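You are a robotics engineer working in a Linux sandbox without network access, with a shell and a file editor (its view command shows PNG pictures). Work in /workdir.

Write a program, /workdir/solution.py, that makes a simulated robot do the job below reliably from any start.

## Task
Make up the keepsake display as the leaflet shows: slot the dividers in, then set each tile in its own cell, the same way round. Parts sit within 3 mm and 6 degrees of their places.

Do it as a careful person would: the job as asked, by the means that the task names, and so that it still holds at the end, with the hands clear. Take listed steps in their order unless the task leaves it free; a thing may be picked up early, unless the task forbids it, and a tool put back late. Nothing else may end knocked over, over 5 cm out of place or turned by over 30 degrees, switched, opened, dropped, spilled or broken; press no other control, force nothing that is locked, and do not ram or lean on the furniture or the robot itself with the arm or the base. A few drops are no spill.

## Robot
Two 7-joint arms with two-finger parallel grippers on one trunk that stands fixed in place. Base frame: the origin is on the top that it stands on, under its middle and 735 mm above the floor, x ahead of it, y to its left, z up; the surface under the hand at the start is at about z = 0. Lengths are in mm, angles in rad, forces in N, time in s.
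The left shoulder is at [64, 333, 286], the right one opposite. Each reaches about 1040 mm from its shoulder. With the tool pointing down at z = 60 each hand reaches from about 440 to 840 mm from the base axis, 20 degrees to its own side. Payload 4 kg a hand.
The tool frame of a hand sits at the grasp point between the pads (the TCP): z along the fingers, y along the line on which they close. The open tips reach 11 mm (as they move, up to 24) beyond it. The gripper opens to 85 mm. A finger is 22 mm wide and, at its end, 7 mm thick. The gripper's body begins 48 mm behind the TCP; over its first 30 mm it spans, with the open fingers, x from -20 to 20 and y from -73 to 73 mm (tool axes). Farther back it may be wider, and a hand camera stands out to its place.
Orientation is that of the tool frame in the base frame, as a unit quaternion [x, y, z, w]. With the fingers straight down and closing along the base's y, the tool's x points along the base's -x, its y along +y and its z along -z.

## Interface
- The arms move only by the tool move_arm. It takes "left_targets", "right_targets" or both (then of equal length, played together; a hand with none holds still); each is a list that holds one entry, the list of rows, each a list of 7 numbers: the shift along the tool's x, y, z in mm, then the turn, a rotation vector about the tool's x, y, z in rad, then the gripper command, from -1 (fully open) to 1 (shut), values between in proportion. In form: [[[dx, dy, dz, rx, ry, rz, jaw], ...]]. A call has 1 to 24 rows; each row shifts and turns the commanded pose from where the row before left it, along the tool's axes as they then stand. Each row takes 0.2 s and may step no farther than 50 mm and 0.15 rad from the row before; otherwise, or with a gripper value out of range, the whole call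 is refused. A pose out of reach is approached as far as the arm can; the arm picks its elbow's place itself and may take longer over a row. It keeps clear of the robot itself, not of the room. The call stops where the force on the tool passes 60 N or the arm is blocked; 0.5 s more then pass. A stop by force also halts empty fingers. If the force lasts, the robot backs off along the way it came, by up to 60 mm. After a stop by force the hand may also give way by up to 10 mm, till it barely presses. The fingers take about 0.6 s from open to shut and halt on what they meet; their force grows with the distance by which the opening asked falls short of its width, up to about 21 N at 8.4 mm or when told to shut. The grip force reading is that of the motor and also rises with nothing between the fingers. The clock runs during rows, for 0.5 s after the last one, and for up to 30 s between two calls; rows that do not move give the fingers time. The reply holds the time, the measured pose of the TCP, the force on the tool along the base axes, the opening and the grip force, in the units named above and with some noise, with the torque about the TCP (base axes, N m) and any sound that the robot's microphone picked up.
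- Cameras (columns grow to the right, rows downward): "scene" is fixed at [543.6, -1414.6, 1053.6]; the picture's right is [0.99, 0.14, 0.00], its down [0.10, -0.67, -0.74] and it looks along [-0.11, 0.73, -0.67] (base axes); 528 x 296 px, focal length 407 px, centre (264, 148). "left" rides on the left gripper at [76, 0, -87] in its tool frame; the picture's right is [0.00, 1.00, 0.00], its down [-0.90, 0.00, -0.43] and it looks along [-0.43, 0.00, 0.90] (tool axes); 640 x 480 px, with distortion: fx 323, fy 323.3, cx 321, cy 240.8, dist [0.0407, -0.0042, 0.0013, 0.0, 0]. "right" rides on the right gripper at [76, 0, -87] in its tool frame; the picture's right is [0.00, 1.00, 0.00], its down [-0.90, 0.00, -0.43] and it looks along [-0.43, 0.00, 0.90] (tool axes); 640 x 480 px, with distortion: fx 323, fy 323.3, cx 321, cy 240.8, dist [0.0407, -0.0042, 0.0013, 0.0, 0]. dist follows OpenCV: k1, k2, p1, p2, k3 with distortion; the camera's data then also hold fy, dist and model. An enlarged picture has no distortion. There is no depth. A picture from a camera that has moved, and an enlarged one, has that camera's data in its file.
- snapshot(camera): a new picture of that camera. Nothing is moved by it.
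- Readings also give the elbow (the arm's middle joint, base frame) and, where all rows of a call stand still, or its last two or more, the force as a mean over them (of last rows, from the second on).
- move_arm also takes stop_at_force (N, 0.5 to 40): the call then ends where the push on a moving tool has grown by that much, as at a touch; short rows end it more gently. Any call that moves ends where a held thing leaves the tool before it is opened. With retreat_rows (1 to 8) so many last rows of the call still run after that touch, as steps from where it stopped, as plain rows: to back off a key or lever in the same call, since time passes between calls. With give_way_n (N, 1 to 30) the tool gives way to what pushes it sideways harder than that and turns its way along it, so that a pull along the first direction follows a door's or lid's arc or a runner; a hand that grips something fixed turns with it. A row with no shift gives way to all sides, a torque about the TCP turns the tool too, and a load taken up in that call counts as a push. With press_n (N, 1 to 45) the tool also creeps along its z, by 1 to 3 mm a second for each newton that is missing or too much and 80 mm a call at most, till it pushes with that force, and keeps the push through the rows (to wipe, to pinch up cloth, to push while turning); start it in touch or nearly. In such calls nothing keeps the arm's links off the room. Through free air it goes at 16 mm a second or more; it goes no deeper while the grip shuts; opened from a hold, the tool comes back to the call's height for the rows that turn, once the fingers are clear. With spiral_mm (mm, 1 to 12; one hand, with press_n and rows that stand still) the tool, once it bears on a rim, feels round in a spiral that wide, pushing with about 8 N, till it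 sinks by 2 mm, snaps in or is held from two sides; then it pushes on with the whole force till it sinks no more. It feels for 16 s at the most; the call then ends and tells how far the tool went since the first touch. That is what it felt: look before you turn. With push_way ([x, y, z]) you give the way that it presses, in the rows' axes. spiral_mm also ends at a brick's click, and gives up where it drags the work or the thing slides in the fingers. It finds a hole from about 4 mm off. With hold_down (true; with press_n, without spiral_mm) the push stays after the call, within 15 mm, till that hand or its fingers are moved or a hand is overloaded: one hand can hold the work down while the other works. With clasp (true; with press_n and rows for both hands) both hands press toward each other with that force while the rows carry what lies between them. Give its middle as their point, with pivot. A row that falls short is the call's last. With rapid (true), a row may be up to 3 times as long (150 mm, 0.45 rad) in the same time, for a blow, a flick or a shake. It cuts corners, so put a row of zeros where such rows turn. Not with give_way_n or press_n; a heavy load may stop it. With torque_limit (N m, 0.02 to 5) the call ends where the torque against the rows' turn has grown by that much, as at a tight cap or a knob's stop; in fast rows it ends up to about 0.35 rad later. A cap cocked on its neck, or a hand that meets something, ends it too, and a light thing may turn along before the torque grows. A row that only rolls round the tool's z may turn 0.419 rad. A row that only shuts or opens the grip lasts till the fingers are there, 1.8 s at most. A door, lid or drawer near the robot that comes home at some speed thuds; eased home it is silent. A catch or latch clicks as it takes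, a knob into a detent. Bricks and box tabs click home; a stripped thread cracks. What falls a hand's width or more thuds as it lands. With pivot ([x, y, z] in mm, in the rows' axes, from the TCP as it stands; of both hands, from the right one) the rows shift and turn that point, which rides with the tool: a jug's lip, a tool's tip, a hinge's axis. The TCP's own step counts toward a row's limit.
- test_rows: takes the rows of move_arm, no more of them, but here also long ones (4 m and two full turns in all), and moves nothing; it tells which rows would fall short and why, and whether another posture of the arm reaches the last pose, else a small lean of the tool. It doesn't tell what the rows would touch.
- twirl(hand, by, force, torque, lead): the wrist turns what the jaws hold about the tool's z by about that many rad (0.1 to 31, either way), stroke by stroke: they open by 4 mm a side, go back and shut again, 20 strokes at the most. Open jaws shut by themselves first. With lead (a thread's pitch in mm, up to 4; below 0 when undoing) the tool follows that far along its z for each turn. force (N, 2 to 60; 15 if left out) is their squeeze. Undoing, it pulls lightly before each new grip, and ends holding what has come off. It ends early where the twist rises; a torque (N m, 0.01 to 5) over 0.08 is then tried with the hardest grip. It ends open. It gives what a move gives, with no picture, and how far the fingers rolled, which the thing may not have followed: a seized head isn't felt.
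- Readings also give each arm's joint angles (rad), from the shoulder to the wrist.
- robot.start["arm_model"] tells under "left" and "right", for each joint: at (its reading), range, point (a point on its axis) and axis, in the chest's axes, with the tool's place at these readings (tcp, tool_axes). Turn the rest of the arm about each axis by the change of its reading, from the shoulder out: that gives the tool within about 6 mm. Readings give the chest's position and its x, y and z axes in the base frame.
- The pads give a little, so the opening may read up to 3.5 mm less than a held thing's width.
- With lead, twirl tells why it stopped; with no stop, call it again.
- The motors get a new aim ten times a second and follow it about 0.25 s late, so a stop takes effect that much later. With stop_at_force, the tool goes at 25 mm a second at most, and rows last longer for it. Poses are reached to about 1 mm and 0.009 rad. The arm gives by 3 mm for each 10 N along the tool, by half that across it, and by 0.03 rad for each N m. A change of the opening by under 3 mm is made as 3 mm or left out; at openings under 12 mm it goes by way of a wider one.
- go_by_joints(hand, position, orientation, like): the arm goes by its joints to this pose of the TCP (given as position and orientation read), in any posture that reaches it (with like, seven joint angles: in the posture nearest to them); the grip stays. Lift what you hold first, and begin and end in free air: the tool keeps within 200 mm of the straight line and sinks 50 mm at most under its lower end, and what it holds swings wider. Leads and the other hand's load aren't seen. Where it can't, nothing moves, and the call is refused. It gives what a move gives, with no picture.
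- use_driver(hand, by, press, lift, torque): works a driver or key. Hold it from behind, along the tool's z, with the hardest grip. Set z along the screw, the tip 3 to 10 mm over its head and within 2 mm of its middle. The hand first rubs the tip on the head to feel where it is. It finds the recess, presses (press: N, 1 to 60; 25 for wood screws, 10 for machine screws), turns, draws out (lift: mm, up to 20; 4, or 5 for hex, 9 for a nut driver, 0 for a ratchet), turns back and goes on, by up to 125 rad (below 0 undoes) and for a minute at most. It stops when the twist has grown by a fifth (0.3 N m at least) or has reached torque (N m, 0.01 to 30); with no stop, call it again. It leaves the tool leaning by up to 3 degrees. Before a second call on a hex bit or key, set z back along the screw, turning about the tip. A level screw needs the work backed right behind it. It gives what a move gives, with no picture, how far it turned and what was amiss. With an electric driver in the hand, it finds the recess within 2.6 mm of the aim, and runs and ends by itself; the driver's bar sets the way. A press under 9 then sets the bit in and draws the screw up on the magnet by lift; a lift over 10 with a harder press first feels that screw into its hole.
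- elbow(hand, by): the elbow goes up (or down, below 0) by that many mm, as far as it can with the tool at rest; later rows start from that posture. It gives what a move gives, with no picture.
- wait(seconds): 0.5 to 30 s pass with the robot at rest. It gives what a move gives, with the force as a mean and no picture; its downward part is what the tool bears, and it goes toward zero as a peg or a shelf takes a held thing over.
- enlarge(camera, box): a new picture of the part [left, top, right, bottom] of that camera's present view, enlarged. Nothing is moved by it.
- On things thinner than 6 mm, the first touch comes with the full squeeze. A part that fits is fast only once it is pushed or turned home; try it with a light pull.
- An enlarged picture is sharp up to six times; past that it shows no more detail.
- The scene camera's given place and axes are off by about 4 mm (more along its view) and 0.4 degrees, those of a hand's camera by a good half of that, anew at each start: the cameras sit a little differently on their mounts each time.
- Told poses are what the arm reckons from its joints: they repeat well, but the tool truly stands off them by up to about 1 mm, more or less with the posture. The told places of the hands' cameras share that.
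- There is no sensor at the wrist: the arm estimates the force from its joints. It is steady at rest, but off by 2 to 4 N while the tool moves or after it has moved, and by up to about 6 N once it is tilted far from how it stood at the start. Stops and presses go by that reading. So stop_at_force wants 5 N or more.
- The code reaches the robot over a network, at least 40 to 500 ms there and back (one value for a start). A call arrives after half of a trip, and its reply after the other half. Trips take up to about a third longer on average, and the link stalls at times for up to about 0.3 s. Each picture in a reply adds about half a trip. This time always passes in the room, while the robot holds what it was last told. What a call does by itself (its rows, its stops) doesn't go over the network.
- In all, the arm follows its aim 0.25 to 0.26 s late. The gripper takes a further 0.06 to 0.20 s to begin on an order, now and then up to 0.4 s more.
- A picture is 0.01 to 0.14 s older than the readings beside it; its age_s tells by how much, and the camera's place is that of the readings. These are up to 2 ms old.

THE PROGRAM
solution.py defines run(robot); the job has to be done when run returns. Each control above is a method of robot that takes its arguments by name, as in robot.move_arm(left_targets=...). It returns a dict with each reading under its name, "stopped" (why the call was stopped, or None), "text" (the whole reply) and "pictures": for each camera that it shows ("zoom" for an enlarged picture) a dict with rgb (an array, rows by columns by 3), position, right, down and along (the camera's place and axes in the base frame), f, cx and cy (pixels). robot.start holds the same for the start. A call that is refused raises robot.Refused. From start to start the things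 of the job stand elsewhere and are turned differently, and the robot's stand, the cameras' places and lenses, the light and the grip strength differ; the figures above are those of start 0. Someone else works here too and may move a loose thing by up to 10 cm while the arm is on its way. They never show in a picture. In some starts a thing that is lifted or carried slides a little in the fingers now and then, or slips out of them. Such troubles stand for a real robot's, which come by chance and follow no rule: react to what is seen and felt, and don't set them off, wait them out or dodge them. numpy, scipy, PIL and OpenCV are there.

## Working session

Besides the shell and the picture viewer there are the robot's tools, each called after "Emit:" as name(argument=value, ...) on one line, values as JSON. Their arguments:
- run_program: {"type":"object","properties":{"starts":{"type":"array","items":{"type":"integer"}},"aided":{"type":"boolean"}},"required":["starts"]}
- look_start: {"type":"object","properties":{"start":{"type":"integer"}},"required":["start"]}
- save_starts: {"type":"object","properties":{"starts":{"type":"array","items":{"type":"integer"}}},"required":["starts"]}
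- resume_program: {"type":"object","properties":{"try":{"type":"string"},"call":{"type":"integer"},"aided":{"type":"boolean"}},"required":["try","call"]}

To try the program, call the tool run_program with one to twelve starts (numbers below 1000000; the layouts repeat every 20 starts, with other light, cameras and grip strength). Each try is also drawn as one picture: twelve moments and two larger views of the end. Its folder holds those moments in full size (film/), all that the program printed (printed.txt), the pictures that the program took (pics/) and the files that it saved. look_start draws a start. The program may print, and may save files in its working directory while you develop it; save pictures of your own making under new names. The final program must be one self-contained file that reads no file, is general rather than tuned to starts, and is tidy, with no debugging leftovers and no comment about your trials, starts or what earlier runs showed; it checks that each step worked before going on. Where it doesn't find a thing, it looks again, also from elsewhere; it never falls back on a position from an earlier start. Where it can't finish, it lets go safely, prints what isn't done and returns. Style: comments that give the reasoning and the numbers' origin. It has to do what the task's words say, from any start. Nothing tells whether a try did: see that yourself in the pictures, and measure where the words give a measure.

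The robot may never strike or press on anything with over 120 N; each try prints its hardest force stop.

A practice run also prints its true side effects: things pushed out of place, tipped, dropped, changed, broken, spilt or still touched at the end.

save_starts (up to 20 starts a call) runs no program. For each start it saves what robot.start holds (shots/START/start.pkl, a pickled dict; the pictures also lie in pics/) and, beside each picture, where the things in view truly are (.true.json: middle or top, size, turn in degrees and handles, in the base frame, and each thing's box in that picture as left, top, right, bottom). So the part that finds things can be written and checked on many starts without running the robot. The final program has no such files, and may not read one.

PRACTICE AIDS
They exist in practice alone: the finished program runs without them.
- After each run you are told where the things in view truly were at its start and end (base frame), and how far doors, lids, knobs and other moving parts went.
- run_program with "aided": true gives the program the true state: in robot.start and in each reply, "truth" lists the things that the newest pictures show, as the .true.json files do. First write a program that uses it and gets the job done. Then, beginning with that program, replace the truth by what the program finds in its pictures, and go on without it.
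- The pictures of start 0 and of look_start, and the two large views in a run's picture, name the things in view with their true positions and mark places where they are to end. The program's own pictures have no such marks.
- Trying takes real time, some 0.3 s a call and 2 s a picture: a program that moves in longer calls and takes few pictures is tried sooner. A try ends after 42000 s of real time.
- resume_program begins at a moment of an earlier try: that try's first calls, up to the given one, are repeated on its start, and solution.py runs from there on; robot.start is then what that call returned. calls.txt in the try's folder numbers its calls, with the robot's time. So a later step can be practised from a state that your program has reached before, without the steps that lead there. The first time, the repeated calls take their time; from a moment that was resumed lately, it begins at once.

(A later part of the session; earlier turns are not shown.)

```bash
cd /workdir && cat src/h_job.py
```

```text
# ---------------------------------------------------------------- the job

HIGH = 360.0        # from here the fingers clear the leaflet
# Where a hand waits, near its own shoulder and out of the other's way: radius, bearing, height.
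PARKED = {'left': (280, np.radians(-40), 340), 'right': (400, np.radians(-50), 320)}
# Places to look down on, along and across the board. The first four show all of it and the table round it.
LOOKOUTS = ((0, 0), (-270, 0), (310, 0), (150, -150), (200, 90), (-150, -150), (420, -130), (0, -220), (-60, 90))
CLEAR_SIGHT = unit((0, -0.15, 1))       # in a hand camera's axes: the part of its picture that the fingers leave free


def aimed(hand, eye, point, heading):
    """The tool pose that has its camera at `eye` and the point in the clear upper part of its picture."""
    T = downward(0, 0, 0, heading)
    sight = (T @ hand.camera)[:3, :3] @ CLEAR_SIGHT
    T = pose(turn=turn_between(sight, unit(point - eye))) @ T
    return shifted(T, eye - apply(T, hand.camera[:3, 3]))


class Job:
    """What is known of the table, and the steps of the work."""

    def __init__(self, robot):
        self.robot = robot
        self.left, self.right = self.hands = Hand(robot, 'left'), Hand(robot, 'right')
        self.dividers, self.tiles = make_kit()
        self.parts = self.dividers + self.tiles
        self.frame, self.frame_shape, self.leaflet = None, frame_shape(), None
        self.scenery = []       # the leaflet, the wall and the mast
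        self.holders = []       # the blocks that the dividers came in

    def other(self, hand):
        return self.left if hand is self.right else self.right

    def nearer(self, point):
        return min(self.hands, key=lambda hand: np.linalg.norm(point - hand.chain.shoulder))

    def solids(self, but=None):
        """Everything known that stands on the table."""
        found = [*self.scenery, *self.holders, *[COLUMN.placed(pose(hand.chain.shoulder)) for hand in self.hands]]
        if self.frame is not None:
            found += [solid.placed(self.frame) for solid in frame_walls() + frame_brackets()]
        for part in self.parts:
            if part is not but and part.pose is not None:
                found += [solid.placed(part.pose) for solid in part.solids]
        return found

    # ------------------------------------------------------------ getting about

    def travel(self, hand, goal, load=None, opening=None):
        """Up, across and down to the goal, low but over everything. `load`: a held thing's corners, tool frame."""
        balls = hand_balls(np.eye(4), hand.opening)
        lowest = balls[:, :3] if load is None else np.vstack([balls[:, :3], load])
        way = hand.path([at_height(goal, hand.aim[2, 3])])
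        tops = [apply(part.pose, part.corners)[:, 2].max() for part in self.parts if part.pose is not None]
        needed = max([TALLEST, *tops]) + 14 + max(T[2, 3] - apply(T, lowest)[:, 2].min() for T in [hand.aim, *way])
        while self.scenery and needed < HIGH - 30 and min(
                clearance(at_height(T, needed), OPEN, self.scenery[:1]) for T in way[:-1] or way) < 5:
            needed += 30
        goals = [at_height(hand.aim, needed)] if hand.aim[2, 3] < needed - 1 else []
        goals += [at_height(goal, needed)] if goal[2, 3] < needed - 1 else []
        other = self.other(hand).body()
        postures = [hand.chain.solve(T) for T in hand.path([*goals, goal])[::-3]]
        if any(joints is not None and room_between(hand.body(joints), other) < 30 for joints in postures):
            self.park(self.other(hand))
        if not hand.move(*goals, goal, opening=opening):
            raise Trouble(f'the {hand.side} hand did not arrive ({hand.stopped})')

    def park(self, hand):
        """Take an empty hand up and away, to its own side."""
        radius, bearing, z = PARKED[hand.side]
        x, y = hand.chain.shoulder[:2] + radius * np.array([np.cos(bearing), np.sin(bearing)])
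        goal = downward(x, y, z, bearing + np.pi)
        if gap(goal, hand.now)[0] > 10:
            hand.move(at_height(hand.aim, max(hand.aim[2, 3], 200)), opening=OPEN)
            if self.room_to_swing(hand, goal) < 10 or not hand.swing(goal):
                hand.move(at_height(hand.aim, z), goal)

    def room_to_swing(self, hand, goal, other_joints=None):
        """The least room that the arm has while its joints turn evenly to the goal."""
        joints = hand.chain.solve(goal)
        if joints is None:
            return -np.inf
        solids, other = [Solid([UP], [TALLEST]), *self.scenery], self.other(hand).body(other_joints)
        bodies = [hand.body(between) for between in np.linspace(hand.joints, joints, 7)[1:]]
        return min(min(room_to(balls, solids), room_between(balls, other)) for balls in bodies)

    def straighten(self, hand):
        """In straight moves the elbow drifts aside; the plans are made for an elbow that is up."""
        if abs(hand.joints[2]) > 0.35:
            hand.move(at_height(hand.aim, max(hand.aim[2, 3], 160)))
            hand.swing(hand.aim)

    def viewpoint(self, hand, point, height=175.0, avoid_yaws=()):
        """A tool pose from which the hand's camera sees this point from above, clear of the fingers."""
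        best, solids = (np.inf, None), self.solids()
        options = [(abs(lean) * 2 + (off - 55) / 150 + 3 * sum(abs(wrap(yaw - y)) < 1.0 for y in avoid_yaws),
                    yaw, off, lean) for yaw in np.arange(12) * np.pi / 6 for off in (55, 100, 145)
                   for lean in (0, -0.25, 0.25) if abs(np.arctan2(off, height) + lean - 0.35) < 0.42]
        for cost, yaw, off, lean in sorted(options):
            if cost >= best[0]:
                break
            T = downward(0, 0, 0, yaw, lean)
            eye = point + (-off * np.cos(yaw), -off * np.sin(yaw), height)
            T = shifted(T, eye - apply(T, hand.camera[:3, 3]))
            cost += hand.chain.strain(T) + 0.1 * abs(wrap(yaw_of(T @ inv(hand.aim))))
            if cost < best[0]:
                cost += crowding(clearance(T, OPEN, solids), 25.0)
            if cost < best[0]:
                best = (cost, T)
        if best[1] is None:
            raise Trouble(f'the {hand.side} hand cannot look at {np.round(point)}')
        return best[1]

    def overlook(self, point, height=430.0):
        """A wide view of this point of the table from high above it, by the nearer hand."""
        hand = self.nearer(point)
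        point, best = np.array([*point[:2], 0.0]), (np.inf, None)
        out = point[:2] - hand.chain.shoulder[:2]
        for reach in np.clip(np.linalg.norm(out), 330, 560) - np.array([0, 60, 120]):
            eye = np.array([*hand.chain.shoulder[:2] + reach * unit(out), height])
            for heading in np.arange(12) * np.pi / 6:
                T = aimed(hand, eye, point, heading)
                cost = (hand.chain.strain(T) + 0.1 * abs(wrap(yaw_of(T @ inv(hand.aim))))
                        + np.linalg.norm(eye[:2] - point[:2]) / 200 + crowding(clearance(T, OPEN, self.solids()), 30))
                best = min(best, (cost, T), key=first_item)
        if best[1] is not None:
            self.straighten(hand)
            self.travel(hand, best[1], opening=OPEN)
        return hand.picture()

    # ------------------------------------------------------------ finding things

    def find_frame(self):
        """Find the board from afar, then the frame and the leaflet from above it."""
        views = [View(self.robot.snapshot(camera='scene')['pictures']['scene'])]
        reach = Chart(views + [hand.picture() for hand in self.hands], pose((400, 0, 0)), (900, 1100), 12)
        _, board = reach.find(BOARD_CUES, MAT_HEIGHT, turns(6))[0]
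        for count, place in enumerate(LOOKOUTS):
            views.append(self.overlook(apply(board, (*place, 0))))
            score, frame = Chart(views[1:], board, (400, 300), 4).find(
                FRAME_CUES, MAT_HEIGHT + FRAME_HEIGHT, turns(3))[0]
            if score < 0.75:    # wood with mat all round it scores near 1; with mat half way round, 0.7
                continue
            # The leaflet faces the frame from behind. That tells which side is the front more surely than
            # the brass name plate does, which glare can turn white.
            sides = []
            for way in (frame, frame @ HALF_TURN):
                behind = Chart(views[1:], way @ pose((0, 220, 0)), (450, 260), 4)
                sides.append((*behind.find(LEAFLET_CUES, 0, turns(2, 60) - np.pi / 6)[0], way))
            score, leaflet, frame = max(sides, key=first_item)
            # It scores about 0.7 if both ends of its foot show, and 0.5 if only one does.
            if score > (0.6 if count < 4 else 0.4):
                self.frame, self.leaflet = frame, leaflet
                self.scenery = [*[solid.placed(leaflet) for solid in leaflet_solids()], MAST]
                return
        raise Trouble('the frame and the leaflet were not found')

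    def round_the_frame(self, hand):
        """Sets of three views of the frame, each from other sides, for as long as they are asked for."""
        yaws = []
        for height in (200.0, 230.0, 185.0):
            views = []
            for _ in range(3):
                T = self.viewpoint(hand, self.frame[:3, 3], height, yaws[-2:])
                yaws.append(hand.polar(T)[3])
                self.travel(hand, T, opening=OPEN)
                views.append(hand.picture(apply(self.frame, RIM_CORNERS), 12))
            yield views

    def calibrate(self, hand):
        """Views from three sides give both the frame's pose and the camera's true seat."""
        for views in self.round_the_frame(hand):
            frame, mount, support = fit_with_mount(self.frame_shape, self.frame, views)
            if support > 0.7:
                self.frame, hand.frame, hand.mount = frame, frame, mount
                return
        raise Trouble('the frame could not be measured')

    def survey(self, wanted, near=None):
        """Look over the table, first round the point `near`, till the wanted parts are found."""
        places = [apply(self.frame, (*place, 0)) for place in LOOKOUTS]
        if near is not None:
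            places = [near, *sorted(places, key=lambda place: np.linalg.norm(place - near))]
        views = []
        for place in places:
            views.append(self.overlook(place))
            views[-1].blockers += [self.scenery[0], *[wall.placed(self.frame, 2) for wall in frame_walls()]]
            # A fair likeness counts only once so much has been seen that no better one is to be expected.
            if near is not None or len(views) >= 4:
                self.spot_parts(views, 0.35 if len(views) >= 4 else 0.55)
                if all(part.pose is not None for part in wanted):
                    return

    def spot_parts(self, views, least):
        """Note where the loose parts show. No two share a place; those that have stayed and the likest come first."""
        chart, found = Chart(views, self.frame, BOARD_HALF + (200, 240), 3), []
        for part in self.parts:
            if not part.seated:
                is_tile = isinstance(part, Tile)
                # A tile's plate has its top 10 mm over the table or 19 mm, on the mat.
                z, step, floor = (16, 10, least) if is_tile else (MAT_HEIGHT + part.depth, 2, 0.55)
                for score, T in chart.find(part.cues, z, turns(step)):
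                    stays = part.pose is not None and apart(T, part.pose) < 20 and score > 0.35
                    if stays or score > (floor if part.pose is None else 0.55):
                        found.append((score + 0.3 * stays, part, T))
        noted = []
        for _, part, T in sorted(found, key=lambda option: -option[0]):
            taken = [other.pose for other in self.parts if other is not part and other.pose is not None]
            refuted = sum(apart(T, place) < 20 for place in part.missed) > 2
            if part not in noted and not refuted and all(apart(T, place) > 25 for place in taken):
                part.pose = T
                noted.append(part)

    def see_frame(self, view, frame, doubt):
        """The frame's pose in this one view, from a guess that is good to `doubt` mm unless it has been nudged."""
        found, support = polish(self.frame_shape, frame, [view], freedom(doubt, doubt / 2, 0.001, doubt / 200))
        moved, better = fit(self.frame_shape, frame, [view], freedom(2.5, doubt / 2, 0.001, 0.01), 6)
        return moved if better > support + 0.1 else found

    def keepsakes(self, but=None):
        return [tile.solids[1].placed(tile.pose, 0.7) for tile in self.tiles
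                if tile is not but and tile.pose is not None]

    def look_at(self, hand, part, points, margin):
        """A view of the points that knows which other keepsakes stand in the way of the part."""
        return hand.picture(points, margin).behind(self.keepsakes(part))

    def walls(self, frame, but=None):
        """The frame's walls and the dividers that are in."""
        return ([wall.placed(frame, -0.3) for wall in frame_walls()]
                + [d.solids[0].placed(frame @ d.seat) for d in self.dividers if d.seated and d is not but])

    def look_closely(self, hand, part, T, height, margin):
        """A view of the part at T from another side than the last two."""
        self.straighten(hand)
        corners = apply(T, part.corners)
        tool = self.viewpoint(hand, np.array([*corners.mean(0)[:2], T[2, 3]]), height, part.looked_from[-2:])
        part.looked_from.append(hand.polar(tool)[3])
        self.travel(hand, tool, opening=OPEN)
        return self.look_at(hand, part, corners, margin).behind(self.walls(hand.frame, part))

    def measure(self, hand, part):
        """Look at an upright part from close by and note its pose. Returns the view."""
        view = self.look_closely(hand, part, part.pose, 175.0, 28)
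        if isinstance(part, Tile):
            seen, support = measure_tile(part, view)
        else:
            rough = fit(part.shape, part.pose, [view], freedom(4, 0.5, 0.002, 0.03), 9)
            seen, support = slid_along(part, rough, [view])
        if support < 0.55:
            part.missed.append(part.pose)
            raise Lost(f'the {part.name} is not where it was seen')
        part.pose = oriented(part, seen, [view]) if part.head else seen
        return view

    def hunt(self, part, near):
        """Look from several sides for a part that lies any way up round this point. Returns the close views."""
        others = [apply(other.pose, other.corners) for other in self.parts if other.pose is not None]
        others.append(apply(self.leaflet, LEAFLET_CORNERS))
        hand, near = self.nearer(near), near * (1, 1, 0)
        views = [self.overlook(near + side * 70 * self.frame[:3, 0]) for side in (-1, 1)]
        guess = Cover(part, views, near, self.frame, others).best(near, 170)
        for _ in range(3):
            middle = apply(guess, part.corners).mean(0)
< truncated lines 267-418 >
...(seat @ grip.tool) for seat in seats]), grip)
                 for grip in grips_of(part) if grip.cost < 0.3 and room_between(hand_balls(grip.tool, 30), giving) > 6]
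        for (cost, grip), *place, yaw in itertools.product(grips, (-260, -180), (50, 130), (130, 210), turns(15, 360)):
            T = self.frame @ flat(*place, yaw) @ tipped(giver.held, 0.5)
            offer, wait = T @ inv(giver.held), backed(T @ grip.tool, 110)
            if cost < best[0]:
                cost += giver.chain.strain(offer)
            if cost < best[0]:
                cost += taker.chain.strain(wait) + taker.chain.strain(T @ grip.tool)
            if cost < best[0]:
                joints = giver.chain.solve(offer)
                room = min(room_to(giver.body(joints), self.scenery), self.room_to_swing(taker, wait, joints))
                best = min(best, (cost + crowding(room - 20, 60), (grip, offer, wait)), key=first_item)
        if best[1] is None:
            raise Trouble(f'there is no place to hand the {part.name} over')
        grip, offer, wait = best[1]
        self.travel(giver, offer, apply(giver.held, part.corners))
        self.straighten(giver)
        if not taker.swing(wait):
            raise Trouble(f'the {taker.side} hand cannot come to the {part.name}')
        T = giver.now @ giver.held
        took = (taker.move(backed(T @ grip.tool, 25), opening=30.0)
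                and taker.move(T @ grip.tool, step=3.0, stop_at_force=8) and taker.grasp(grip.width))
        keeper, leaver = (taker, giver) if took else (giver, taker)
        keeper.held, leaver.held = inv(keeper.now) @ T, None
        leaver.set_jaws(leaver.opening + 2 * RELEASE)
        leaver.move(backed(leaver.aim, 80), step=15.0)
        self.park(leaver)
        if not took:
            raise Trouble(f'the {taker.side} hand did not get the {part.name}')
        return taker

    # ------------------------------------------------------------ putting it in

    def watch(self, hand, part):
        """Bring the idle hand's camera to where it sees the held part from another side.

        The holding hand's own camera tells little of how deep the part hangs or how it tilts.
        """
        helper, T = self.other(hand), hand.now @ hand.held
        middle, points = T[:3, 3], apply(T, part.shape.points)
        fingers = [*hand.solids(), CAMERA_BODY.placed(hand.now @ hand.camera)]
        own_sight = unit(apply(hand.now, hand.camera[:3, 3]) - middle)

        def poor_view(eye):
            seen = part.shape.facing(T, eye) & ~np.any([s.hides(points, eye) for s in fingers], 0)
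            return 4 * (1 - seen.mean()) + 3 * max(0.0, own_sight @ unit(eye - middle) - 0.6)

        def awkward(tool):
            return helper.chain.strain(tool) + tilt_of(tool) ** 2 + crowding(self.room_to_swing(helper, tool) - 20, 40)

        best = (np.inf, None)
        camera = helper.now @ helper.camera
        if unit(apply(inv(camera), middle)) @ CLEAR_SIGHT > 0.95:
            best = (poor_view(camera[:3, 3]) + awkward(helper.aim) - 0.6, helper.aim)
        eyes = [middle + (far * np.cos(bearing), far * np.sin(bearing), 250)
                for bearing in np.arange(18) * np.pi / 9 for far in (250, 330)]
        for cost, i in sorted((poor_view(eye), i) for i, eye in enumerate(eyes)):
            for heading in np.arange(8) * np.pi / 4:
                tool = aimed(helper, eyes[i], middle, heading)
                if cost + tilt_of(tool) ** 2 < best[0] and helper.chain.strain(tool) < best[0] - cost:
                    best = min(best, (cost + awkward(tool), tool), key=first_item)
        if best[1] is None or best[1] is not helper.aim and not helper.swing(best[1]):
            raise Trouble(f'there is no place to watch the {part.name} from')

    def both_views(self, hand, part, T, doubt):
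        """Pictures of the part at T from both hands, and the frame as the first of them shows it."""
        helper = self.other(hand)
        corners = apply(T, part.corners)
        body = [s.placed(T, doubt) for s in part.solids]
        own = self.look_at(hand, part, corners, 28 if isinstance(part, Tile) else 12)
        frame = self.see_frame(own.behind(body), hand.frame, 0.4)
        side = self.look_at(helper, part, np.vstack([corners, apply(frame, RIM_CORNERS)]), 5)
        side.blockers += [*hand.solids(), CAMERA_BODY.placed(hand.now @ hand.camera)]
        # The two arms' errors differ; the frame, which both see, ties the side view to this hand.
        side.pose = frame @ inv(self.see_frame(side.behind(body), helper.frame, 1.5)) @ side.pose
        return [view.behind(self.walls(frame, part)) for view in (own, side)], frame

    def sight(self, hand, part, doubt):
        """Measure the held part, which may have slid, and the frame in the same pictures. Returns the frame."""
        if not hand.holding():
            raise Lost(f'the {part.name} has slipped out')
        T, best = hand.now @ hand.held, (None, 0.0)
        views, frame = self.both_views(hand, part, T, doubt)
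        size = np.abs(part.corners).max()
        for slid in (doubt, 3.5, 6.0):
            if best[1] < 0.55:
                seen = fit(part.shape, T, views, freedom(slid, slid, slid / size, slid / size), 3 * slid)
                best = max(best, seen, key=support_of)
        if best[1] < 0.35:
            raise Trouble(f'the {part.name} cannot be seen in the fingers')
        hand.held = inv(hand.now) @ slid_along(part, best, views)[0]
        return frame

    def insert(self, hand, part):
        """Carry the held part to its place, ease it in, let go and look whether it sits."""
        is_tile = isinstance(part, Tile)
        strain, seat = min(((hand.chain.strain(hand.frame @ seat @ inv(hand.held)), seat)
                            for seat in self.seats(np.eye(4), part)), key=first_item)
        if strain == np.inf:
            raise Trouble(f'the {part.name} has to be taken another way')
        rim = part.depth - seat[2, 3]       # how high over its seat the part is when its underside meets the rim
        underside = part.corners[part.corners[:, 2] == -part.depth]
        frame = hand.frame

        def over(height):
            return shifted(frame @ seat, (0, 0, height)) @ inv(hand.held)

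        self.travel(hand, over(rim + 16), apply(hand.held, part.corners))
        self.watch(hand, part)
        off = np.zeros(3)
        for aside in ((0, 0), (1, 0), (-1, 0), (0, 1), (0, -1), (0, 0)):
            frame = self.sight(hand, part, 3.0)
            hand.move(over(rim + 4), step=6.0, stop_at_force=8)
            frame = self.sight(hand, part, 1.0)
            hand.line_up(shifted(over(rim + 2), off), apply(hand.held, underside))
            went = hand.move(shifted(over(rim - 7), off), step=1.4, stop_at_force=6)
            # A part that meets the rim may tip in the fingers and stop nothing, so its whole underside must show in.
            self.sight(hand, part, 2.0)
            if went and apply(inv(frame) @ hand.now @ hand.held, underside)[:, 2].max() < -2.5:
                break
            # If it has tipped, the free side is the lower one. If not, the hand tries each side by the 1 mm of play.
            lean = (hand.now @ hand.held)[:3, 2] * (1, 1, 0)
            has_tipped = np.linalg.norm(lean) > 0.025
            off = off / 2 + 0.4 * unit(lean) if has_tipped else hand.aim[:3, :2] @ aside * (1, 1, 0)
            hand.move(shifted(hand.aim, (0, 0, 18)), step=5.0)
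        else:
            raise Trouble(f'the {part.name} does not go in')
        # A divider is pressed home; a tile is let go just over the floor, or as low as the fingers have room.
        stop = 0.5 if is_tile else -1.0
        while is_tile and stop < rim - 6 and clearance(over(stop), hand.opening + RELEASE, self.walls(frame)) < 1.8:
            stop += 1
        hand.move(shifted(hand.aim, (0, 0, over(stop)[2, 3] - hand.now[2, 3])), step=2.0,
                  stop_at_force=7 if is_tile else 20)
        self.let_go(hand, part)
        views, frame = self.both_views(hand, part, frame @ seat, 1.0)
        # The board is light and may have been nudged; both hands follow it.
        drift = 0.5 * (frame - hand.frame)[:3, 3] * (1, 1, 0)
        for each in self.hands:
            each.frame = shifted(each.frame, drift)
        if not self.shows_seated(frame, part, views) and self.inspect([part]):
            raise Trouble(f'the {part.name} does not sit right')

    def shows_seated(self, frame, part, views):
        """Whether these views show the part in its place and the right way round."""
        seen, support = fit(part.shape, frame @ part.seat, views, freedom(1, 2, 0.03, 0.02), 4)
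        # A divider's notches are looked at as it goes in; later the others cover them.
        right_way = isinstance(part, Divider) and part.seated or oriented(part, seen, views) is seen
        return support > 0.45 and right_way and self.sits(frame, part, seen)

    def inspect(self, parts):
        """Look from several sides whether these parts sit in their places. Returns those that don't."""
        hand = self.nearer(self.frame[:3, 3])
        self.park(self.other(hand))
        self.straighten(hand)
        for views in self.round_the_frame(hand):
            for view in views:
                view.pose = hand.frame @ inv(self.see_frame(view.behind(self.keepsakes()), hand.frame, 1.0)) @ view.pose
            # Glare may blot out a plate's edges, so a part is given up only if no set of views shows it.
            parts = [part for part in parts if not self.shows_seated(
                hand.frame, part, [view.behind(self.keepsakes(part) + self.walls(hand.frame, part)) for view in views])]
            if not parts:
                break
        for part in parts:
            part.seated, part.fallen = False, True
        return parts

    # ------------------------------------------------------------ the whole job

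    def locate(self, part):
        """Find a part and measure it. Returns the hand that looked and its views."""
        if part.pose is None and not part.fallen:
            self.survey([part], part.clues[-1])
            if part.pose is None:
                raise Lost(f'the {part.name} was not found')
            part.fallen = isinstance(part, Divider)     # from above, it looks the same either way up
        if part.pose is not None:
            part.clues.append(part.pose[:3, 3])
            # Within the frame, the walls hide too much of it for one view to do.
            if not part.fallen and (np.abs((inv(self.frame) @ part.pose)[:2, 3]) > FRAME_HALF).any():
                hand, _ = self.plan(part)
                return hand, [self.measure(hand, part)]
        # The clues are followed in turn, the newest first.
        part.clues.insert(0, part.clues.pop())
        part.pose, part.fallen = None, False
        return self.nearer(part.clues[0]), self.hunt(part, part.clues[0])

    def place(self, part):
        """Get one part into its seat, mending what goes wrong on the way."""
        part.clues, misses = [apply(self.frame, (*place, 0)) for place in LOOKOUTS[3::-1]], 0
        for _ in range(12):
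            try:
                hand, views = self.locate(part)
                part.clues.append(part.pose[:3, 3])
                if not self.sits(hand.frame, part, part.pose):
                    hand, grip = self.plan(part, hand)
                    if grip is None:
                        raise Lost(f'the {part.name} is out of reach')
                    grip = self.take(hand, part, grip, views)
                    if grip.purpose == SET_DOWN:
                        raise Trouble(f'the {part.name} has to be turned up first')
                    self.insert(self.hand_over(hand, part) if grip.purpose == HAND_OVER else hand, part)
                part.pose, part.seated = self.frame @ part.seat, True
                self.frame_shape = frame_shape([divider for divider in self.dividers if divider.seated])
                return
            except Trouble as trouble:
                print(f'Trying again: {trouble}.')
                if isinstance(trouble, Lost):
                    # Every other time, it is looked for as if it had fallen over.
                    misses += 1
                    part.pose, part.fallen = None, misses % 2 == 0
                self.recover(part)

    def recover(self, part):
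        """Free the hands and lift them clear."""
        for hand in self.hands:
            if hand.held is not None and hand.holding():
                with contextlib.suppress(Trouble):
                    self.put_down(hand, part)
            if hand.held is not None and not hand.holding():
                part.pose, part.fallen, hand.held = hand.now @ hand.held, True, None
            if hand.held is not None:
                raise Trouble(f'the {part.name} cannot be set down')
            if hand.now[2, 3] < 110:
                hand.move(shifted(hand.aim, (0, 0, 50)))
            hand.set_jaws(OPEN)

    def place_all(self, parts):
        """Put these parts in, in their order, and look them over. Those that don't sit get a second turn."""
        for _ in range(2):
            for part in parts:
                if not part.seated:
                    self.place(part)
            self.inspect([part for part in parts if part.seated])
            if all(part.seated for part in parts):
                return
        raise Trouble('a part could not be put in')

    def work(self):
        """Find everything, then follow the leaflet: first the dividers, then the tiles."""
        for hand in self.hands:
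            hand.move(at_height(hand.aim, HIGH))
        for hand in self.hands:
            self.park(hand)
        self.find_frame()
        for hand in self.hands:
            self.calibrate(hand)
            self.park(hand)
        self.survey(self.parts)
        self.holders = [block.placed(d.pose, 1.0) for d in self.dividers if d.pose is not None for block in d.holders]
        # The short dividers lock over the long ones, and without all four the tiles have no cells.
        for parts in (self.dividers[:2], self.dividers[2:], self.tiles):
            self.place_all(parts)

    def finish(self):
        """Let go of whatever is still held, as low as it will go, and take the hands away."""
        for hand in self.hands:
            if hand.holding():
                hand.move(at_height(hand.aim, 25), step=3.0, stop_at_force=6)
                hand.set_jaws(hand.opening + RELEASE)
                hand.move(shifted(hand.aim, (0, 0, 50)), step=10.0)
        for hand in sorted(self.hands, key=lambda h: -h.now[2, 3]):
            self.park(hand)
        left_over = [part.name for part in self.parts if not part.seated]
        print(f"Not done: {', '.join(left_over)}." if left_over else 'The display is made up.')


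def run(robot):
    job = Job(robot)
    try:
        job.work()
    except (Trouble, robot.Refused) as trouble:
        print(f'Giving up: {trouble}.')
    job.finish()
```

```bash
cd /workdir && sed -n 255,425p src/h_job.py
```

```text
        part.pose = oriented(part, seen, [view]) if part.head else seen
        return view

    def hunt(self, part, near):
        """Look from several sides for a part that lies any way up round this point. Returns the close views."""
        others = [apply(other.pose, other.corners) for other in self.parts if other.pose is not None]
        others.append(apply(self.leaflet, LEAFLET_CORNERS))
        hand, near = self.nearer(near), near * (1, 1, 0)
        views = [self.overlook(near + side * 70 * self.frame[:3, 0]) for side in (-1, 1)]
        guess = Cover(part, views, near, self.frame, others).best(near, 170)
        for _ in range(3):
            middle = apply(guess, part.corners).mean(0)
            views.append(self.look_closely(hand, part, guess, 210.0, 40))
            cover = Cover(part, views, middle, self.frame, others)
            guess = cover.best(middle, 70)
        close = views[2:]
        seen, support = measure_fallen(part, close, cover, guess)
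        # The frame and the leaflet have edges enough to bear out half of a part's, but they lack its colours.
        if support < 0.5 or support + cover.likeness(seen) < 0.75:
            raise Lost(f'the {part.name} does not show round there')
        part.pose = oriented(part, seen, close)
        return close

    # ------------------------------------------------------------ taking a part

    def seats(self, frame, part):
        """The poses in which the part would be in its place and the right way round."""
        return [frame @ part.seat @ flat(0, 0, 0, turn) for turn in part.turns]

    def sits(self, frame, part, T):
        """Whether a part at T is in its place, by a closer measure than the 3 mm and 6 degrees that are asked."""
        for seat in self.seats(frame, part):
            off = inv(seat) @ T
            off[2, 3] = max(off[2, 3], 0.0)     # it can't be lower than the floor, whatever a picture says
            if isinstance(part, Divider):
                # With its ends in the slots it can't lean, though a shadow along its foot may make it seem to.
                off = pose(off[:3, 3], rotvec(off) * (1 / 3, 1, 1))
            furthest = np.linalg.norm(apply(off, part.corners) - part.corners, axis=1).max()
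            if np.linalg.norm(off[:3, 3]) < 2.7 and furthest < 3.5 and np.linalg.norm(rotvec(off)) < 0.09:
                return True
        return False

    def in_the_way(self, part):
        """What the fingers must keep off as they take this part or set it down, the table and the mat included."""
        mat = Solid.box((*-BOARD_HALF, -FRAME_HEIGHT - MAT_HEIGHT), (*BOARD_HALF, -FRAME_HEIGHT - 1))
        return [Solid([UP], [0.0]), mat.placed(self.frame), *self.solids(part)]

    def plan(self, part, preferred=None):
        """The hand and the grip with which to take a part. Without a grip, it is the nearer hand."""
        solids = self.in_the_way(part) + [part.solids[0].placed(part.pose)] * isinstance(part, Tile)

        def ways():
            yield grips_of(part), lambda hand: self.seats(hand.frame, part), 8.0
            # If no one grip does for both ends of the way, the part will be set down and taken anew.
            places = self.free_places(part)[:40]
            yield grips_of(part), lambda hand: places, 12.0
            fallen = fallen_tile_grips if isinstance(part, Tile) else fallen_divider_grips
            yield fallen(part), lambda hand: [part.pose], 16.0

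        for grips, targets, limit in ways():
            options = []
            for hand in self.hands:
                cost, grip = best_grip(hand, part, grips, targets(hand), solids, limit)
                options += [(cost - 2 * (hand is preferred), hand, grip)] * (grip is not None)
            if options:
                return min(options, key=first_item)[1:]
        return self.nearer(part.pose[:3, 3]), None

    def free_places(self, part):
        """Poses in which the part could stand on the bare mat, roomy ones near the frame first."""
        solids, places = self.solids(part), []
        underside = part.corners[part.corners[:, 2] == -part.depth]
        points = np.vstack([np.linspace(a, b, 7) for a in underside for b in underside])
        for u, v, turn in itertools.product(range(-360, 361, 40), range(-120, 121, 40), range(0, 360, 45)):
            T = flat(u, v, part.depth - FRAME_HEIGHT, np.radians(turn))
            spread = np.abs(apply(T, points)[:, :2])
            if (spread < BOARD_HALF - 8).all() and (spread > FRAME_HALF + 30).any(1).all():
                room = room_to(np.c_[apply(self.frame @ T, points), [0] * len(points)], solids)
                if room > 15:
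                    cost = np.hypot(u, v) + 40 * abs(wrap(np.radians(turn))) + 8 * max(0, 35 - room)
                    places.append((cost, self.frame @ T))
        return [T for _, T in sorted(places, key=first_item)]

    def take(self, hand, part, grip, views):
        """Take the part that these views have shown, and lift it off. Returns the grip that came of it."""
        part.failed.append(part.pose @ grip.askew)      # till it is up
        self.straighten(hand)
        self.travel(hand, backed(part.pose @ grip.askew, STAND_OFF), opening=OPEN)
        last = self.look_at(hand, part, apply(part.pose, part.corners), 20).behind(self.walls(hand.frame, part))
        spread = freedom(3, 2, 0.08, 0.05) if isinstance(part, Tile) else freedom(3, 0.5, 0.002, 0.03)
        seen, support = fit(part.shape, part.pose, [last], spread / 2, 4)
        if support < 0.45 or gap(seen, part.pose)[0] > 3.5:
            raise Lost(f'the {part.name} has moved')
        part.pose, _ = polish(part.shape, seen, [*views, last], spread)
        if part.head and grip.purpose == INSERT and oriented(part, part.pose, [*views, last]) is not part.pose:
            raise Trouble(f'it is not clear which way round the {part.name} lies')
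        pick = part.pose @ grip.askew
        hand.set_jaws(grip.opening)
        if hand.line_up(backed(pick, 22), [(0, 0, 0)]):
            hand.move(pick, step=3.0, stop_at_force=8)
        if gap(hand.now, pick)[0] > 3:
            raise Lost(f'the fingers met something on the way to the {part.name}')
        if not hand.grasp(grip.width):
            if not (grip.otherwise and hand.grasp(grip.otherwise.width)):
                hand.set_jaws(grip.opening)
                raise Lost(f'the {part.name} is not between the fingers')
            grip = grip.otherwise
        # The pads centre the part between them and set it square to them.
        hand.held, part.pose = shifted(inv(grip.tool), (inv(hand.now) @ pick)[:3, 3] * (1, 0, 1)), None
        # No part weighs a newton: one that pulls back harder is caught, and would bring the board along.
        came_free = hand.move(shifted(hand.aim, (0, 0, 16)), step=4.0, stop_at_force=8)
        if not hand.holding():
            raise Lost(f'the {part.name} has slipped out')
        if not came_free:
            hand.move(pick, step=4.0)
            self.let_go(hand, part)
            raise Trouble(f'the {part.name} is caught')
        part.failed.clear()
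        return grip

    def let_go(self, hand, part):
        """Open the jaws a little, draw them off the part, and open them fully above it."""
        part.pose, hand.held = hand.now @ hand.held, None
        hand.set_jaws(hand.opening + RELEASE)
        hand.move(backed(hand.aim, 20), step=8.0)
        hand.move(shifted(hand.aim, (0, 0, 35)), opening=OPEN)

    def put_down(self, hand, part):
        """Set the held part on a free place of the mat, as upright as the arm can hold it.

        A tile is so flat that it comes to stand from a lean of up to 50 degrees. A divider that is held
        upside down is let go at a lean of 25 degrees, well over the 10 from which it lies down flat.
        """
        solids, places, best = self.in_the_way(part), self.free_places(part), (np.inf, None)
        leans, raised = [tipped(hand.held, share) for share in np.linspace(0, 1, 11)], 0.0
        if isinstance(part, Divider) and hand.held[2, 2] > 0.9:
            # The lower finger may then meet the mat 5 mm before the divider does.
            leans, raised = [pose(turn=(np.radians(180 + side), 0, 0)) for side in (-25, 25)], 5.0
        for lean in leans:
            lean = at_height(lean, raised - part.depth - apply(lean, part.corners)[:, 2].min())
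            for rank, T in enumerate(places):
                tool = T @ lean @ inv(hand.held)
                cost = rank / 40 + 8 * np.linalg.norm(rotvec(lean)) + 10 * tilt_of(tool) ** 4
                if cost < best[0]:
                    cost += crowding(clearance(tool, hand.opening + RELEASE, solids), 3.0)
                if cost < best[0]:
                    best = min(best, (cost + hand.chain.strain(tool), tool), key=first_item)
        if best[1] is not None:
            self.travel(hand, shifted(best[1], (0, 0, 25)), apply(hand.held, part.corners))
        hand.move(shifted(hand.aim, (0, 0, -2 - apply(hand.now @ hand.held, part.corners)[:, 2].min())),
                  step=2.5, stop_at_force=6)
        self.let_go(hand, part)
        if part.pose[2, 2] < np.cos(0.1):
            part.fallen = True

    def hand_over(self, giver, part):
        """Pass a divider that is held by its edges to the other hand, which takes it by its faces. Returns that hand.

        They meet high over the free end of the mat, each leaning by 45 degrees.
        """
        taker, best = self.other(giver), (np.inf, None)
        self.park(taker)
        giving, seats = hand_balls(inv(giver.held), giver.opening), self.seats(self.frame, part)
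        grips = [(grip.cost + min(5, *[taker.chain.strain(seat @ grip.tool) for seat in seats]), grip)
                 for grip in grips_of(part) if grip.cost < 0.3 and room_between(hand_balls(grip.tool, 30), giving) > 6]
        for (cost, grip), *place, yaw in itertools.product(grips, (-260, -180), (50, 130), (130, 210), turns(15, 360)):
            T = self.frame @ flat(*place, yaw) @ tipped(giver.held, 0.5)
            offer, wait = T @ inv(giver.held), backed(T @ grip.tool, 110)
            if cost < best[0]:
                cost += giver.chain.strain(offer)
            if cost < best[0]:
```

```bash
cd /workdir && cat src/d_vis.py
```

```text
# ---------------------------------------------------------------- pictures and shapes

GAMMA = 2.2     # of an ordinary picture: undoing it gives values in proportion to the light


class View:
    """A picture and the pose of the camera that took it."""

    def __init__(self, picture, mount=np.eye(4), balance=None):
        self.image = picture['rgb'].astype(np.float32)
        self.light = 255 * (self.image / 255) ** np.float32(GAMMA)
        self.balance = balance_of(self.light, balance)
        self.told = told_camera(picture)
        self.pose = self.told @ mount
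        self.focal = np.array([picture['f'], picture.get('fy', picture['f'])])
        self.centre = np.array([picture['cx'], picture['cy']])
        self.lens = np.array(picture.get('dist', np.zeros(5)), float)
        self.blockers = []          # solids, in the base frame, that hide what lies behind them

    @property
    def eye(self):
        return self.pose[:3, 3]

    def behind(self, solids):
        """The same view, with these solids in the way as well."""
        view = copy.copy(self)
        view.blockers = self.blockers + solids
        return view

    def project(self, points):
        """The pixels of these points, by OpenCV's model of a lens."""
        local = (points - self.eye) @ self.pose[:3, :3]
        xy = np.clip(local[..., :2] / np.maximum(local[..., 2:], 1e-3), -2, 2)
        if self.lens.any():
            k1, k2, p1, p2, k3 = self.lens
            x, y = xy[..., 0], xy[..., 1]
            r2 = x * x + y * y
            grow = 1 + r2 * (k1 + r2 * (k2 + r2 * k3))
            xy = np.stack([x * grow + 2 * p1 * x * y + p2 * (r2 + 2 * x * x),
                           y * grow + 2 * p2 * x * y + p1 * (r2 + 2 * y * y)], -1)
        return xy * self.focal + self.centre

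    def shows(self, points, border=3):
        pixels = self.project(points)
        seen = ((pixels > border) & (pixels < np.array(self.image.shape[1::-1]) - 1 - border)).all(-1)
        for solid in self.blockers:
            seen &= ~solid.hides(points, self.eye)
        return seen

    def colours(self, points, linear=False):
        """The picture's colour at each point of a (rows, columns, 3) array of points."""
        pixels = self.project(points).astype(np.float32)
        source = self.light if linear else self.image
        return cv2.remap(source, pixels, None, cv2.INTER_LINEAR, borderMode=cv2.BORDER_REPLICATE)

    def area_of(self, points):
        """Which pixels the convex body with these corners covers."""
        outline = cv2.convexHull(self.project(points).astype(np.int32))
        return cv2.fillConvexPoly(np.zeros(self.image.shape[:2], np.uint8), outline, 1) > 0

    def pixel_size(self, point):
        """Width in mm of a pixel at this point."""
        return abs((point - self.eye) @ self.pose[:3, 2]) / self.focal[0]


class Solid:
    """A convex body: the points x with normals @ x <= offsets."""

    def __init__(self, normals, offsets):
        self.normals, self.offsets = np.array(normals, float), np.array(offsets, float)

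    @classmethod
    def prism(cls, outline, bottom, top):
        ways = np.arange(16) * np.pi / 8
        sides = np.c_[np.cos(ways), np.sin(ways), 0 * ways]
        return cls([*sides, UP, -UP], [*(np.asarray(outline) @ sides[:, :2].T).max(0), top, -bottom])

    @classmethod
    def box(cls, low, high):
        return cls([*np.eye(3), *-np.eye(3)], [*high, *-np.array(low, float)])

    def placed(self, T, grow=0.0):
        normals = self.normals @ T[:3, :3].T
        return Solid(normals, self.offsets + normals @ T[:3, 3] + grow)

    def hides(self, points, eye):
        """Whether the line from each point to the eye passes through the body."""
        room = self.offsets - points @ self.normals.T
        rate = (eye - points) @ self.normals.T
        reached = room / np.where(np.abs(rate) < 1e-9, 1e-9, rate)
        enters = np.where(rate < 0, reached, 0).max(-1)
        leaves = np.where(rate >= 0, reached, 1).min(-1)
        return np.maximum(enters, 0) < np.minimum(leaves, 1)


class Shape:
    """What a camera can see of a thing: points along its edges and painted lines, and its bodies."""

    def __init__(self, spacing):
        self.spacing = spacing
        self.points, self.ways, self.faces = np.zeros((0, 3)), np.zeros((0, 3)), np.zeros((0, 2, 3))
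        self.painted, self.tags = np.zeros(0, bool), np.zeros(0, int)
        self.bodies = []        # (solid, tags of the edges that it can hide)

    def edge(self, a, b, face, other_face, tag, painted=False, count=None):
        """A straight edge, which shows to an eye that sees either of the faces with these normals."""
        a, b = np.array(a, float), np.array(b, float)
        count = count or max(1, round(np.linalg.norm(b - a) / self.spacing))
        part = (np.arange(count)[:, None] + 0.5) / count
        self.points = np.vstack([self.points, a + part * (b - a)])
        self.ways = np.vstack([self.ways, np.tile(unit(b - a), (count, 1))])
        self.faces = np.vstack([self.faces, np.tile([face, other_face], (count, 1, 1))])
        self.painted = np.r_[self.painted, [painted] * count]
        self.tags = np.r_[self.tags, [tag] * count]

    def loop(self, outline, z, tag, face=UP, walled=False, painted=False):
        """The edges of a level outline that runs anticlockwise. If walled, they also show from the side."""
        corners = np.c_[outline, np.full(len(outline), z)]
        for a, b in zip(corners, np.roll(corners, -1, 0)):
            self.edge(a, b, face, unit(np.cross(b - a, UP)) if walled else face, tag, painted)

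    def facing(self, T, eye):
        """Which points the thing itself lets an eye see."""
        eye = apply(inv(T), eye)
        seen = (np.einsum('nkj,nj->nk', self.faces, unit(eye - self.points)).max(1) > 0.12)
        for solid, tags in self.bodies:
            seen &= ~(np.isin(self.tags, tags) & solid.hides(self.points, eye))
        return seen

    def visible(self, T, view):
        return self.facing(T, view.eye) & view.shows(apply(T, self.points))


def rectangle(width, depth):
    return np.array([(-1, -1), (1, -1), (1, 1), (-1, 1)]) * (width / 2, depth / 2)


def circle(radius, corners=24):
    angles = np.arange(corners) * 2 * np.pi / corners
    return radius / np.cos(np.pi / corners) * np.c_[np.cos(angles), np.sin(angles)]


# ---------------------------------------------------------------- fitting a shape to pictures

class Marks:
    """For each visible point of a shape: how far across its edge the picture shows likely edges (mm)."""

    KEPT = 4    # the strongest may be a shadow or a neighbouring edge, so several are kept

    def __init__(self, shape, T, view, reach):
        self.index = np.flatnonzero(shape.visible(T, view))
        points = apply(T, shape.points[self.index])
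        ways = shape.ways[self.index] @ T[:3, :3].T
        self.across = unit(np.cross(ways, points - view.eye))
        self.by_thing = np.c_[self.across, np.cross(points - T[:3, 3], self.across)]
        self.by_camera = -np.c_[self.across, np.cross(points - view.eye, self.across)]
        self.offsets = self.strengths = np.zeros((len(points), self.KEPT))
        if not len(points):
            return
        pixel = view.pixel_size(points.mean(0))
        pitch = max(0.7 * pixel, reach / 40)
        steps = pitch * np.arange(-int(reach / pitch) - 6, int(reach / pitch) + 7)
        lines = points[:, None] + steps[:, None] * self.across[:, None]
        along = np.linspace(-0.4, 0.4, 5) * shape.spacing
        profile = sum(view.colours(lines + s * ways[:, None], True) for s in along) / len(along)
        # Contrast is judged against the brightness nearby, so that dim pictures and shade count alike.
        level = np.sqrt(cv2.blur(profile.mean(2), (9, 1)) + 10)
        smooth = cv2.GaussianBlur(profile, (7, 1), 1.2)
        width = max(2, round(0.7 / pitch))
        # Edges are sought with the thin pale lines taken out, and painted lines as ridges.
        plain = cv2.morphologyEx(smooth, cv2.MORPH_OPEN, np.ones((1, 2 * width + 1), np.uint8))
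        response = np.linalg.norm(np.roll(plain, -1, 1) - np.roll(plain, 1, 1), axis=2)
        painted = shape.painted[self.index]
        if painted.any():
            pale = smooth[painted].min(2)
            response[painted] = 1.5 * (pale - (np.roll(pale, width, 1) + np.roll(pale, -width, 1)) / 2)
        response /= level
        before, after = np.roll(response, 1, 1), np.roll(response, -1, 1)
        peaks = np.where((response > before) & (response >= after) & (np.abs(steps) <= reach), response, 0)
        best = np.argsort(-peaks, 1)[:, :self.KEPT]

        def take(values):
            return np.take_along_axis(values, best, 1)

        # A parabola through each peak and its neighbours places it between the pixels.
        bend = np.minimum(take(before + after - 2 * response), -1e-6)
        self.offsets = steps[best] + pitch * np.clip(0.5 * take(before - after) / bend, -0.5, 0.5)
        height = np.maximum(take(peaks), 0)
        self.strengths = height ** 2 / (height ** 2 + np.maximum(0.5, 0.25 * height[:, :1]) ** 2)

    def match(self, moved, width):
        """For each point, shifted across by `moved`: the miss to its best mark and that mark's weight."""
        miss = self.offsets - moved[:, None]
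        weight = self.strengths * np.exp(-0.5 * (miss / width) ** 2)
        best = weight.argmax(1)[:, None]
        return np.take_along_axis(miss, best, 1)[:, 0], np.take_along_axis(weight, best, 1)[:, 0]


def nudged(T, change):
    """T shifted by change[:3] and turned about its own origin by change[3:], both in the base's axes."""
    return pose(T[:3, 3] + change[:3], cv2.Rodrigues(np.asarray(change[3:], float))[0] @ T[:3, :3])


def polish(shape, T, views, spread, widths=(0.8, 0.5, 0.3)):
    """Least-squares fit to the nearest edges. `spread` says how far each of the six freedoms may go.

    Returns the pose and its support.
    """
    total, support = np.zeros(6), 0.0
    for width in widths:
        marks = [Marks(shape, T, view, 3 * width + 0.5) for view in views]
        change = np.zeros(6)
        for _ in range(4):
            A = np.diag(1.0 / np.square(spread))
            b = -A @ (total + change)
            weights = []
            for m, view in zip(marks, views):
                own = max(width, 0.6 * view.pixel_size(T[:3, 3]))
                miss, weight = m.match(m.by_thing @ change, own)
                weights.append(weight)
                A += (m.by_thing.T * weight) @ m.by_thing / own ** 2
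                b += (m.by_thing.T * weight) @ miss / own ** 2
            change += np.linalg.solve(A, b)
        T, total = nudged(T, change), total + change
        weights = np.concatenate(weights)
        support = weights.sum() / (len(weights) + 5)
    return T, support


RANDOM = np.random.default_rng(0)
DRAWS = RANDOM.standard_normal((6, 300, 6))     # six rounds of 300 changes of pose


def search(shape, T, views, spread, reach):
    """The pose near T whose edges agree best with the pictures, by ever narrower random draws."""
    marks = [Marks(shape, T, view, reach) for view in views]
    lever = np.vstack([m.by_thing for m in marks]).astype(np.float32)
    if len(lever) < 8:
        return T, 0.0
    offsets = np.vstack([m.offsets for m in marks]).astype(np.float32)
    strengths = np.vstack([m.strengths for m in marks]).astype(np.float32)
    least = max(0.5, views[0].pixel_size(T[:3, 3]))
    mean, root = np.zeros(6), np.diag(spread)
    for draws, width in zip(DRAWS, np.geomspace(max(reach / 4, least), least, len(DRAWS))):
        changes = np.vstack([mean, mean + draws @ root.T])
        miss = (offsets - (changes.astype(np.float32) @ lever.T)[:, :, None]) / np.float32(width)
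        score = (strengths / (1 + miss * miss)).max(2).mean(1) - 0.004 * ((changes / spread) ** 2).sum(1)
        best = changes[np.argsort(-score)[:25]]
        mean = best[:10].mean(0)
        root = np.linalg.cholesky(1.5 * np.cov(best.T) + np.diag(np.square(spread)) * 0.004)
    return nudged(T, mean), score.max()


def fit(shape, T, views, spread, reach):
    """The pose and its support, from a guess whose edges lie within `reach` of the true ones."""
    T, _ = search(shape, T, views, spread, reach)
    return polish(shape, T, views, spread)


def freedom(shift, rise, tilt, turn):
    """The doubt about a pose: sideways, up and down, about the level axes and about the vertical."""
    return np.array([shift, shift, rise, tilt, tilt, turn], float)


def fit_from_afar(shape, T, view):
    """The pose of a level thing, from a guess that may be further off than its edges lie apart."""
    best = (T, 0.0)
    for shift in sorted(itertools.product(range(-10, 11, 5), range(-10, 11, 5), (-6, 0, 6)), key=np.linalg.norm):
        if best[1] < 0.8:
            best = max(best, fit(shape, shifted(T, shift), [view], freedom(3, 3, 0.001, 0.03), 7), key=support_of)
    return best[0]


def fit_with_mount(shape, T, views):
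    """Fit a level thing at T's height and the camera's true seat on the hand to views from several sides."""
    # A camera that sits off shows the thing off by as much the other way: that gives a first guess at both.
    seen = [fit_from_afar(shape, T, view) for view in views]
    x, y, *seat = np.linalg.lstsq(np.vstack([np.c_[X_AXIS, Y_AXIS, -view.told[:3, :3]] for view in views]),
                                  np.ravel([S[:3, 3] - T[2, 3] * UP for S in seen]), rcond=None)[0]
    T, mount = flat(x, y, T[2, 3], yaw_of(seen[0])), pose(seat)
    # The cameras sit off by a few mm and 0.25 degrees; the arm adds about 0.3 mm to each view.
    size = 12 + 3 * len(views)
    prior = np.r_[freedom(8, 0.3, 0.002, 0.05), [3] * 3, [0.005] * 3, [0.3] * (size - 12)] ** -2.0
    total = np.zeros(size)
    for width in (2.0, 1.2, 0.8, 0.5, 0.3):
        found = []
        for i, view in enumerate(views):
            view.pose = shifted(view.told @ mount, total[12 + 3 * i:15 + 3 * i])
            m = Marks(shape, T, view, 3 * width + 0.5)
            J = np.zeros((len(m.index), size))
            J[:, :6] = m.by_thing
            J[:, 6:12] = m.by_camera @ np.kron(np.eye(2), view.pose[:3, :3])
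            J[:, 12 + 3 * i:15 + 3 * i] = m.by_camera[:, :3]
            found.append((m, J))
        change = np.zeros(size)
        for _ in range(5):
            A, b, shares = np.diag(prior), -prior * (total + change), []
            for m, J in found:
                miss, weight = m.match(J @ change, width)
                A += (J.T * weight) @ J / width ** 2
                b += (J.T * weight) @ miss / width ** 2
                shares.append(weight.sum() / (len(weight) + 5))
            change += np.linalg.solve(A, b)
        T, mount, total = nudged(T, change[:6]), mount @ pose(change[6:9], change[9:12]), total + change
    return T, mount, min(shares)
```

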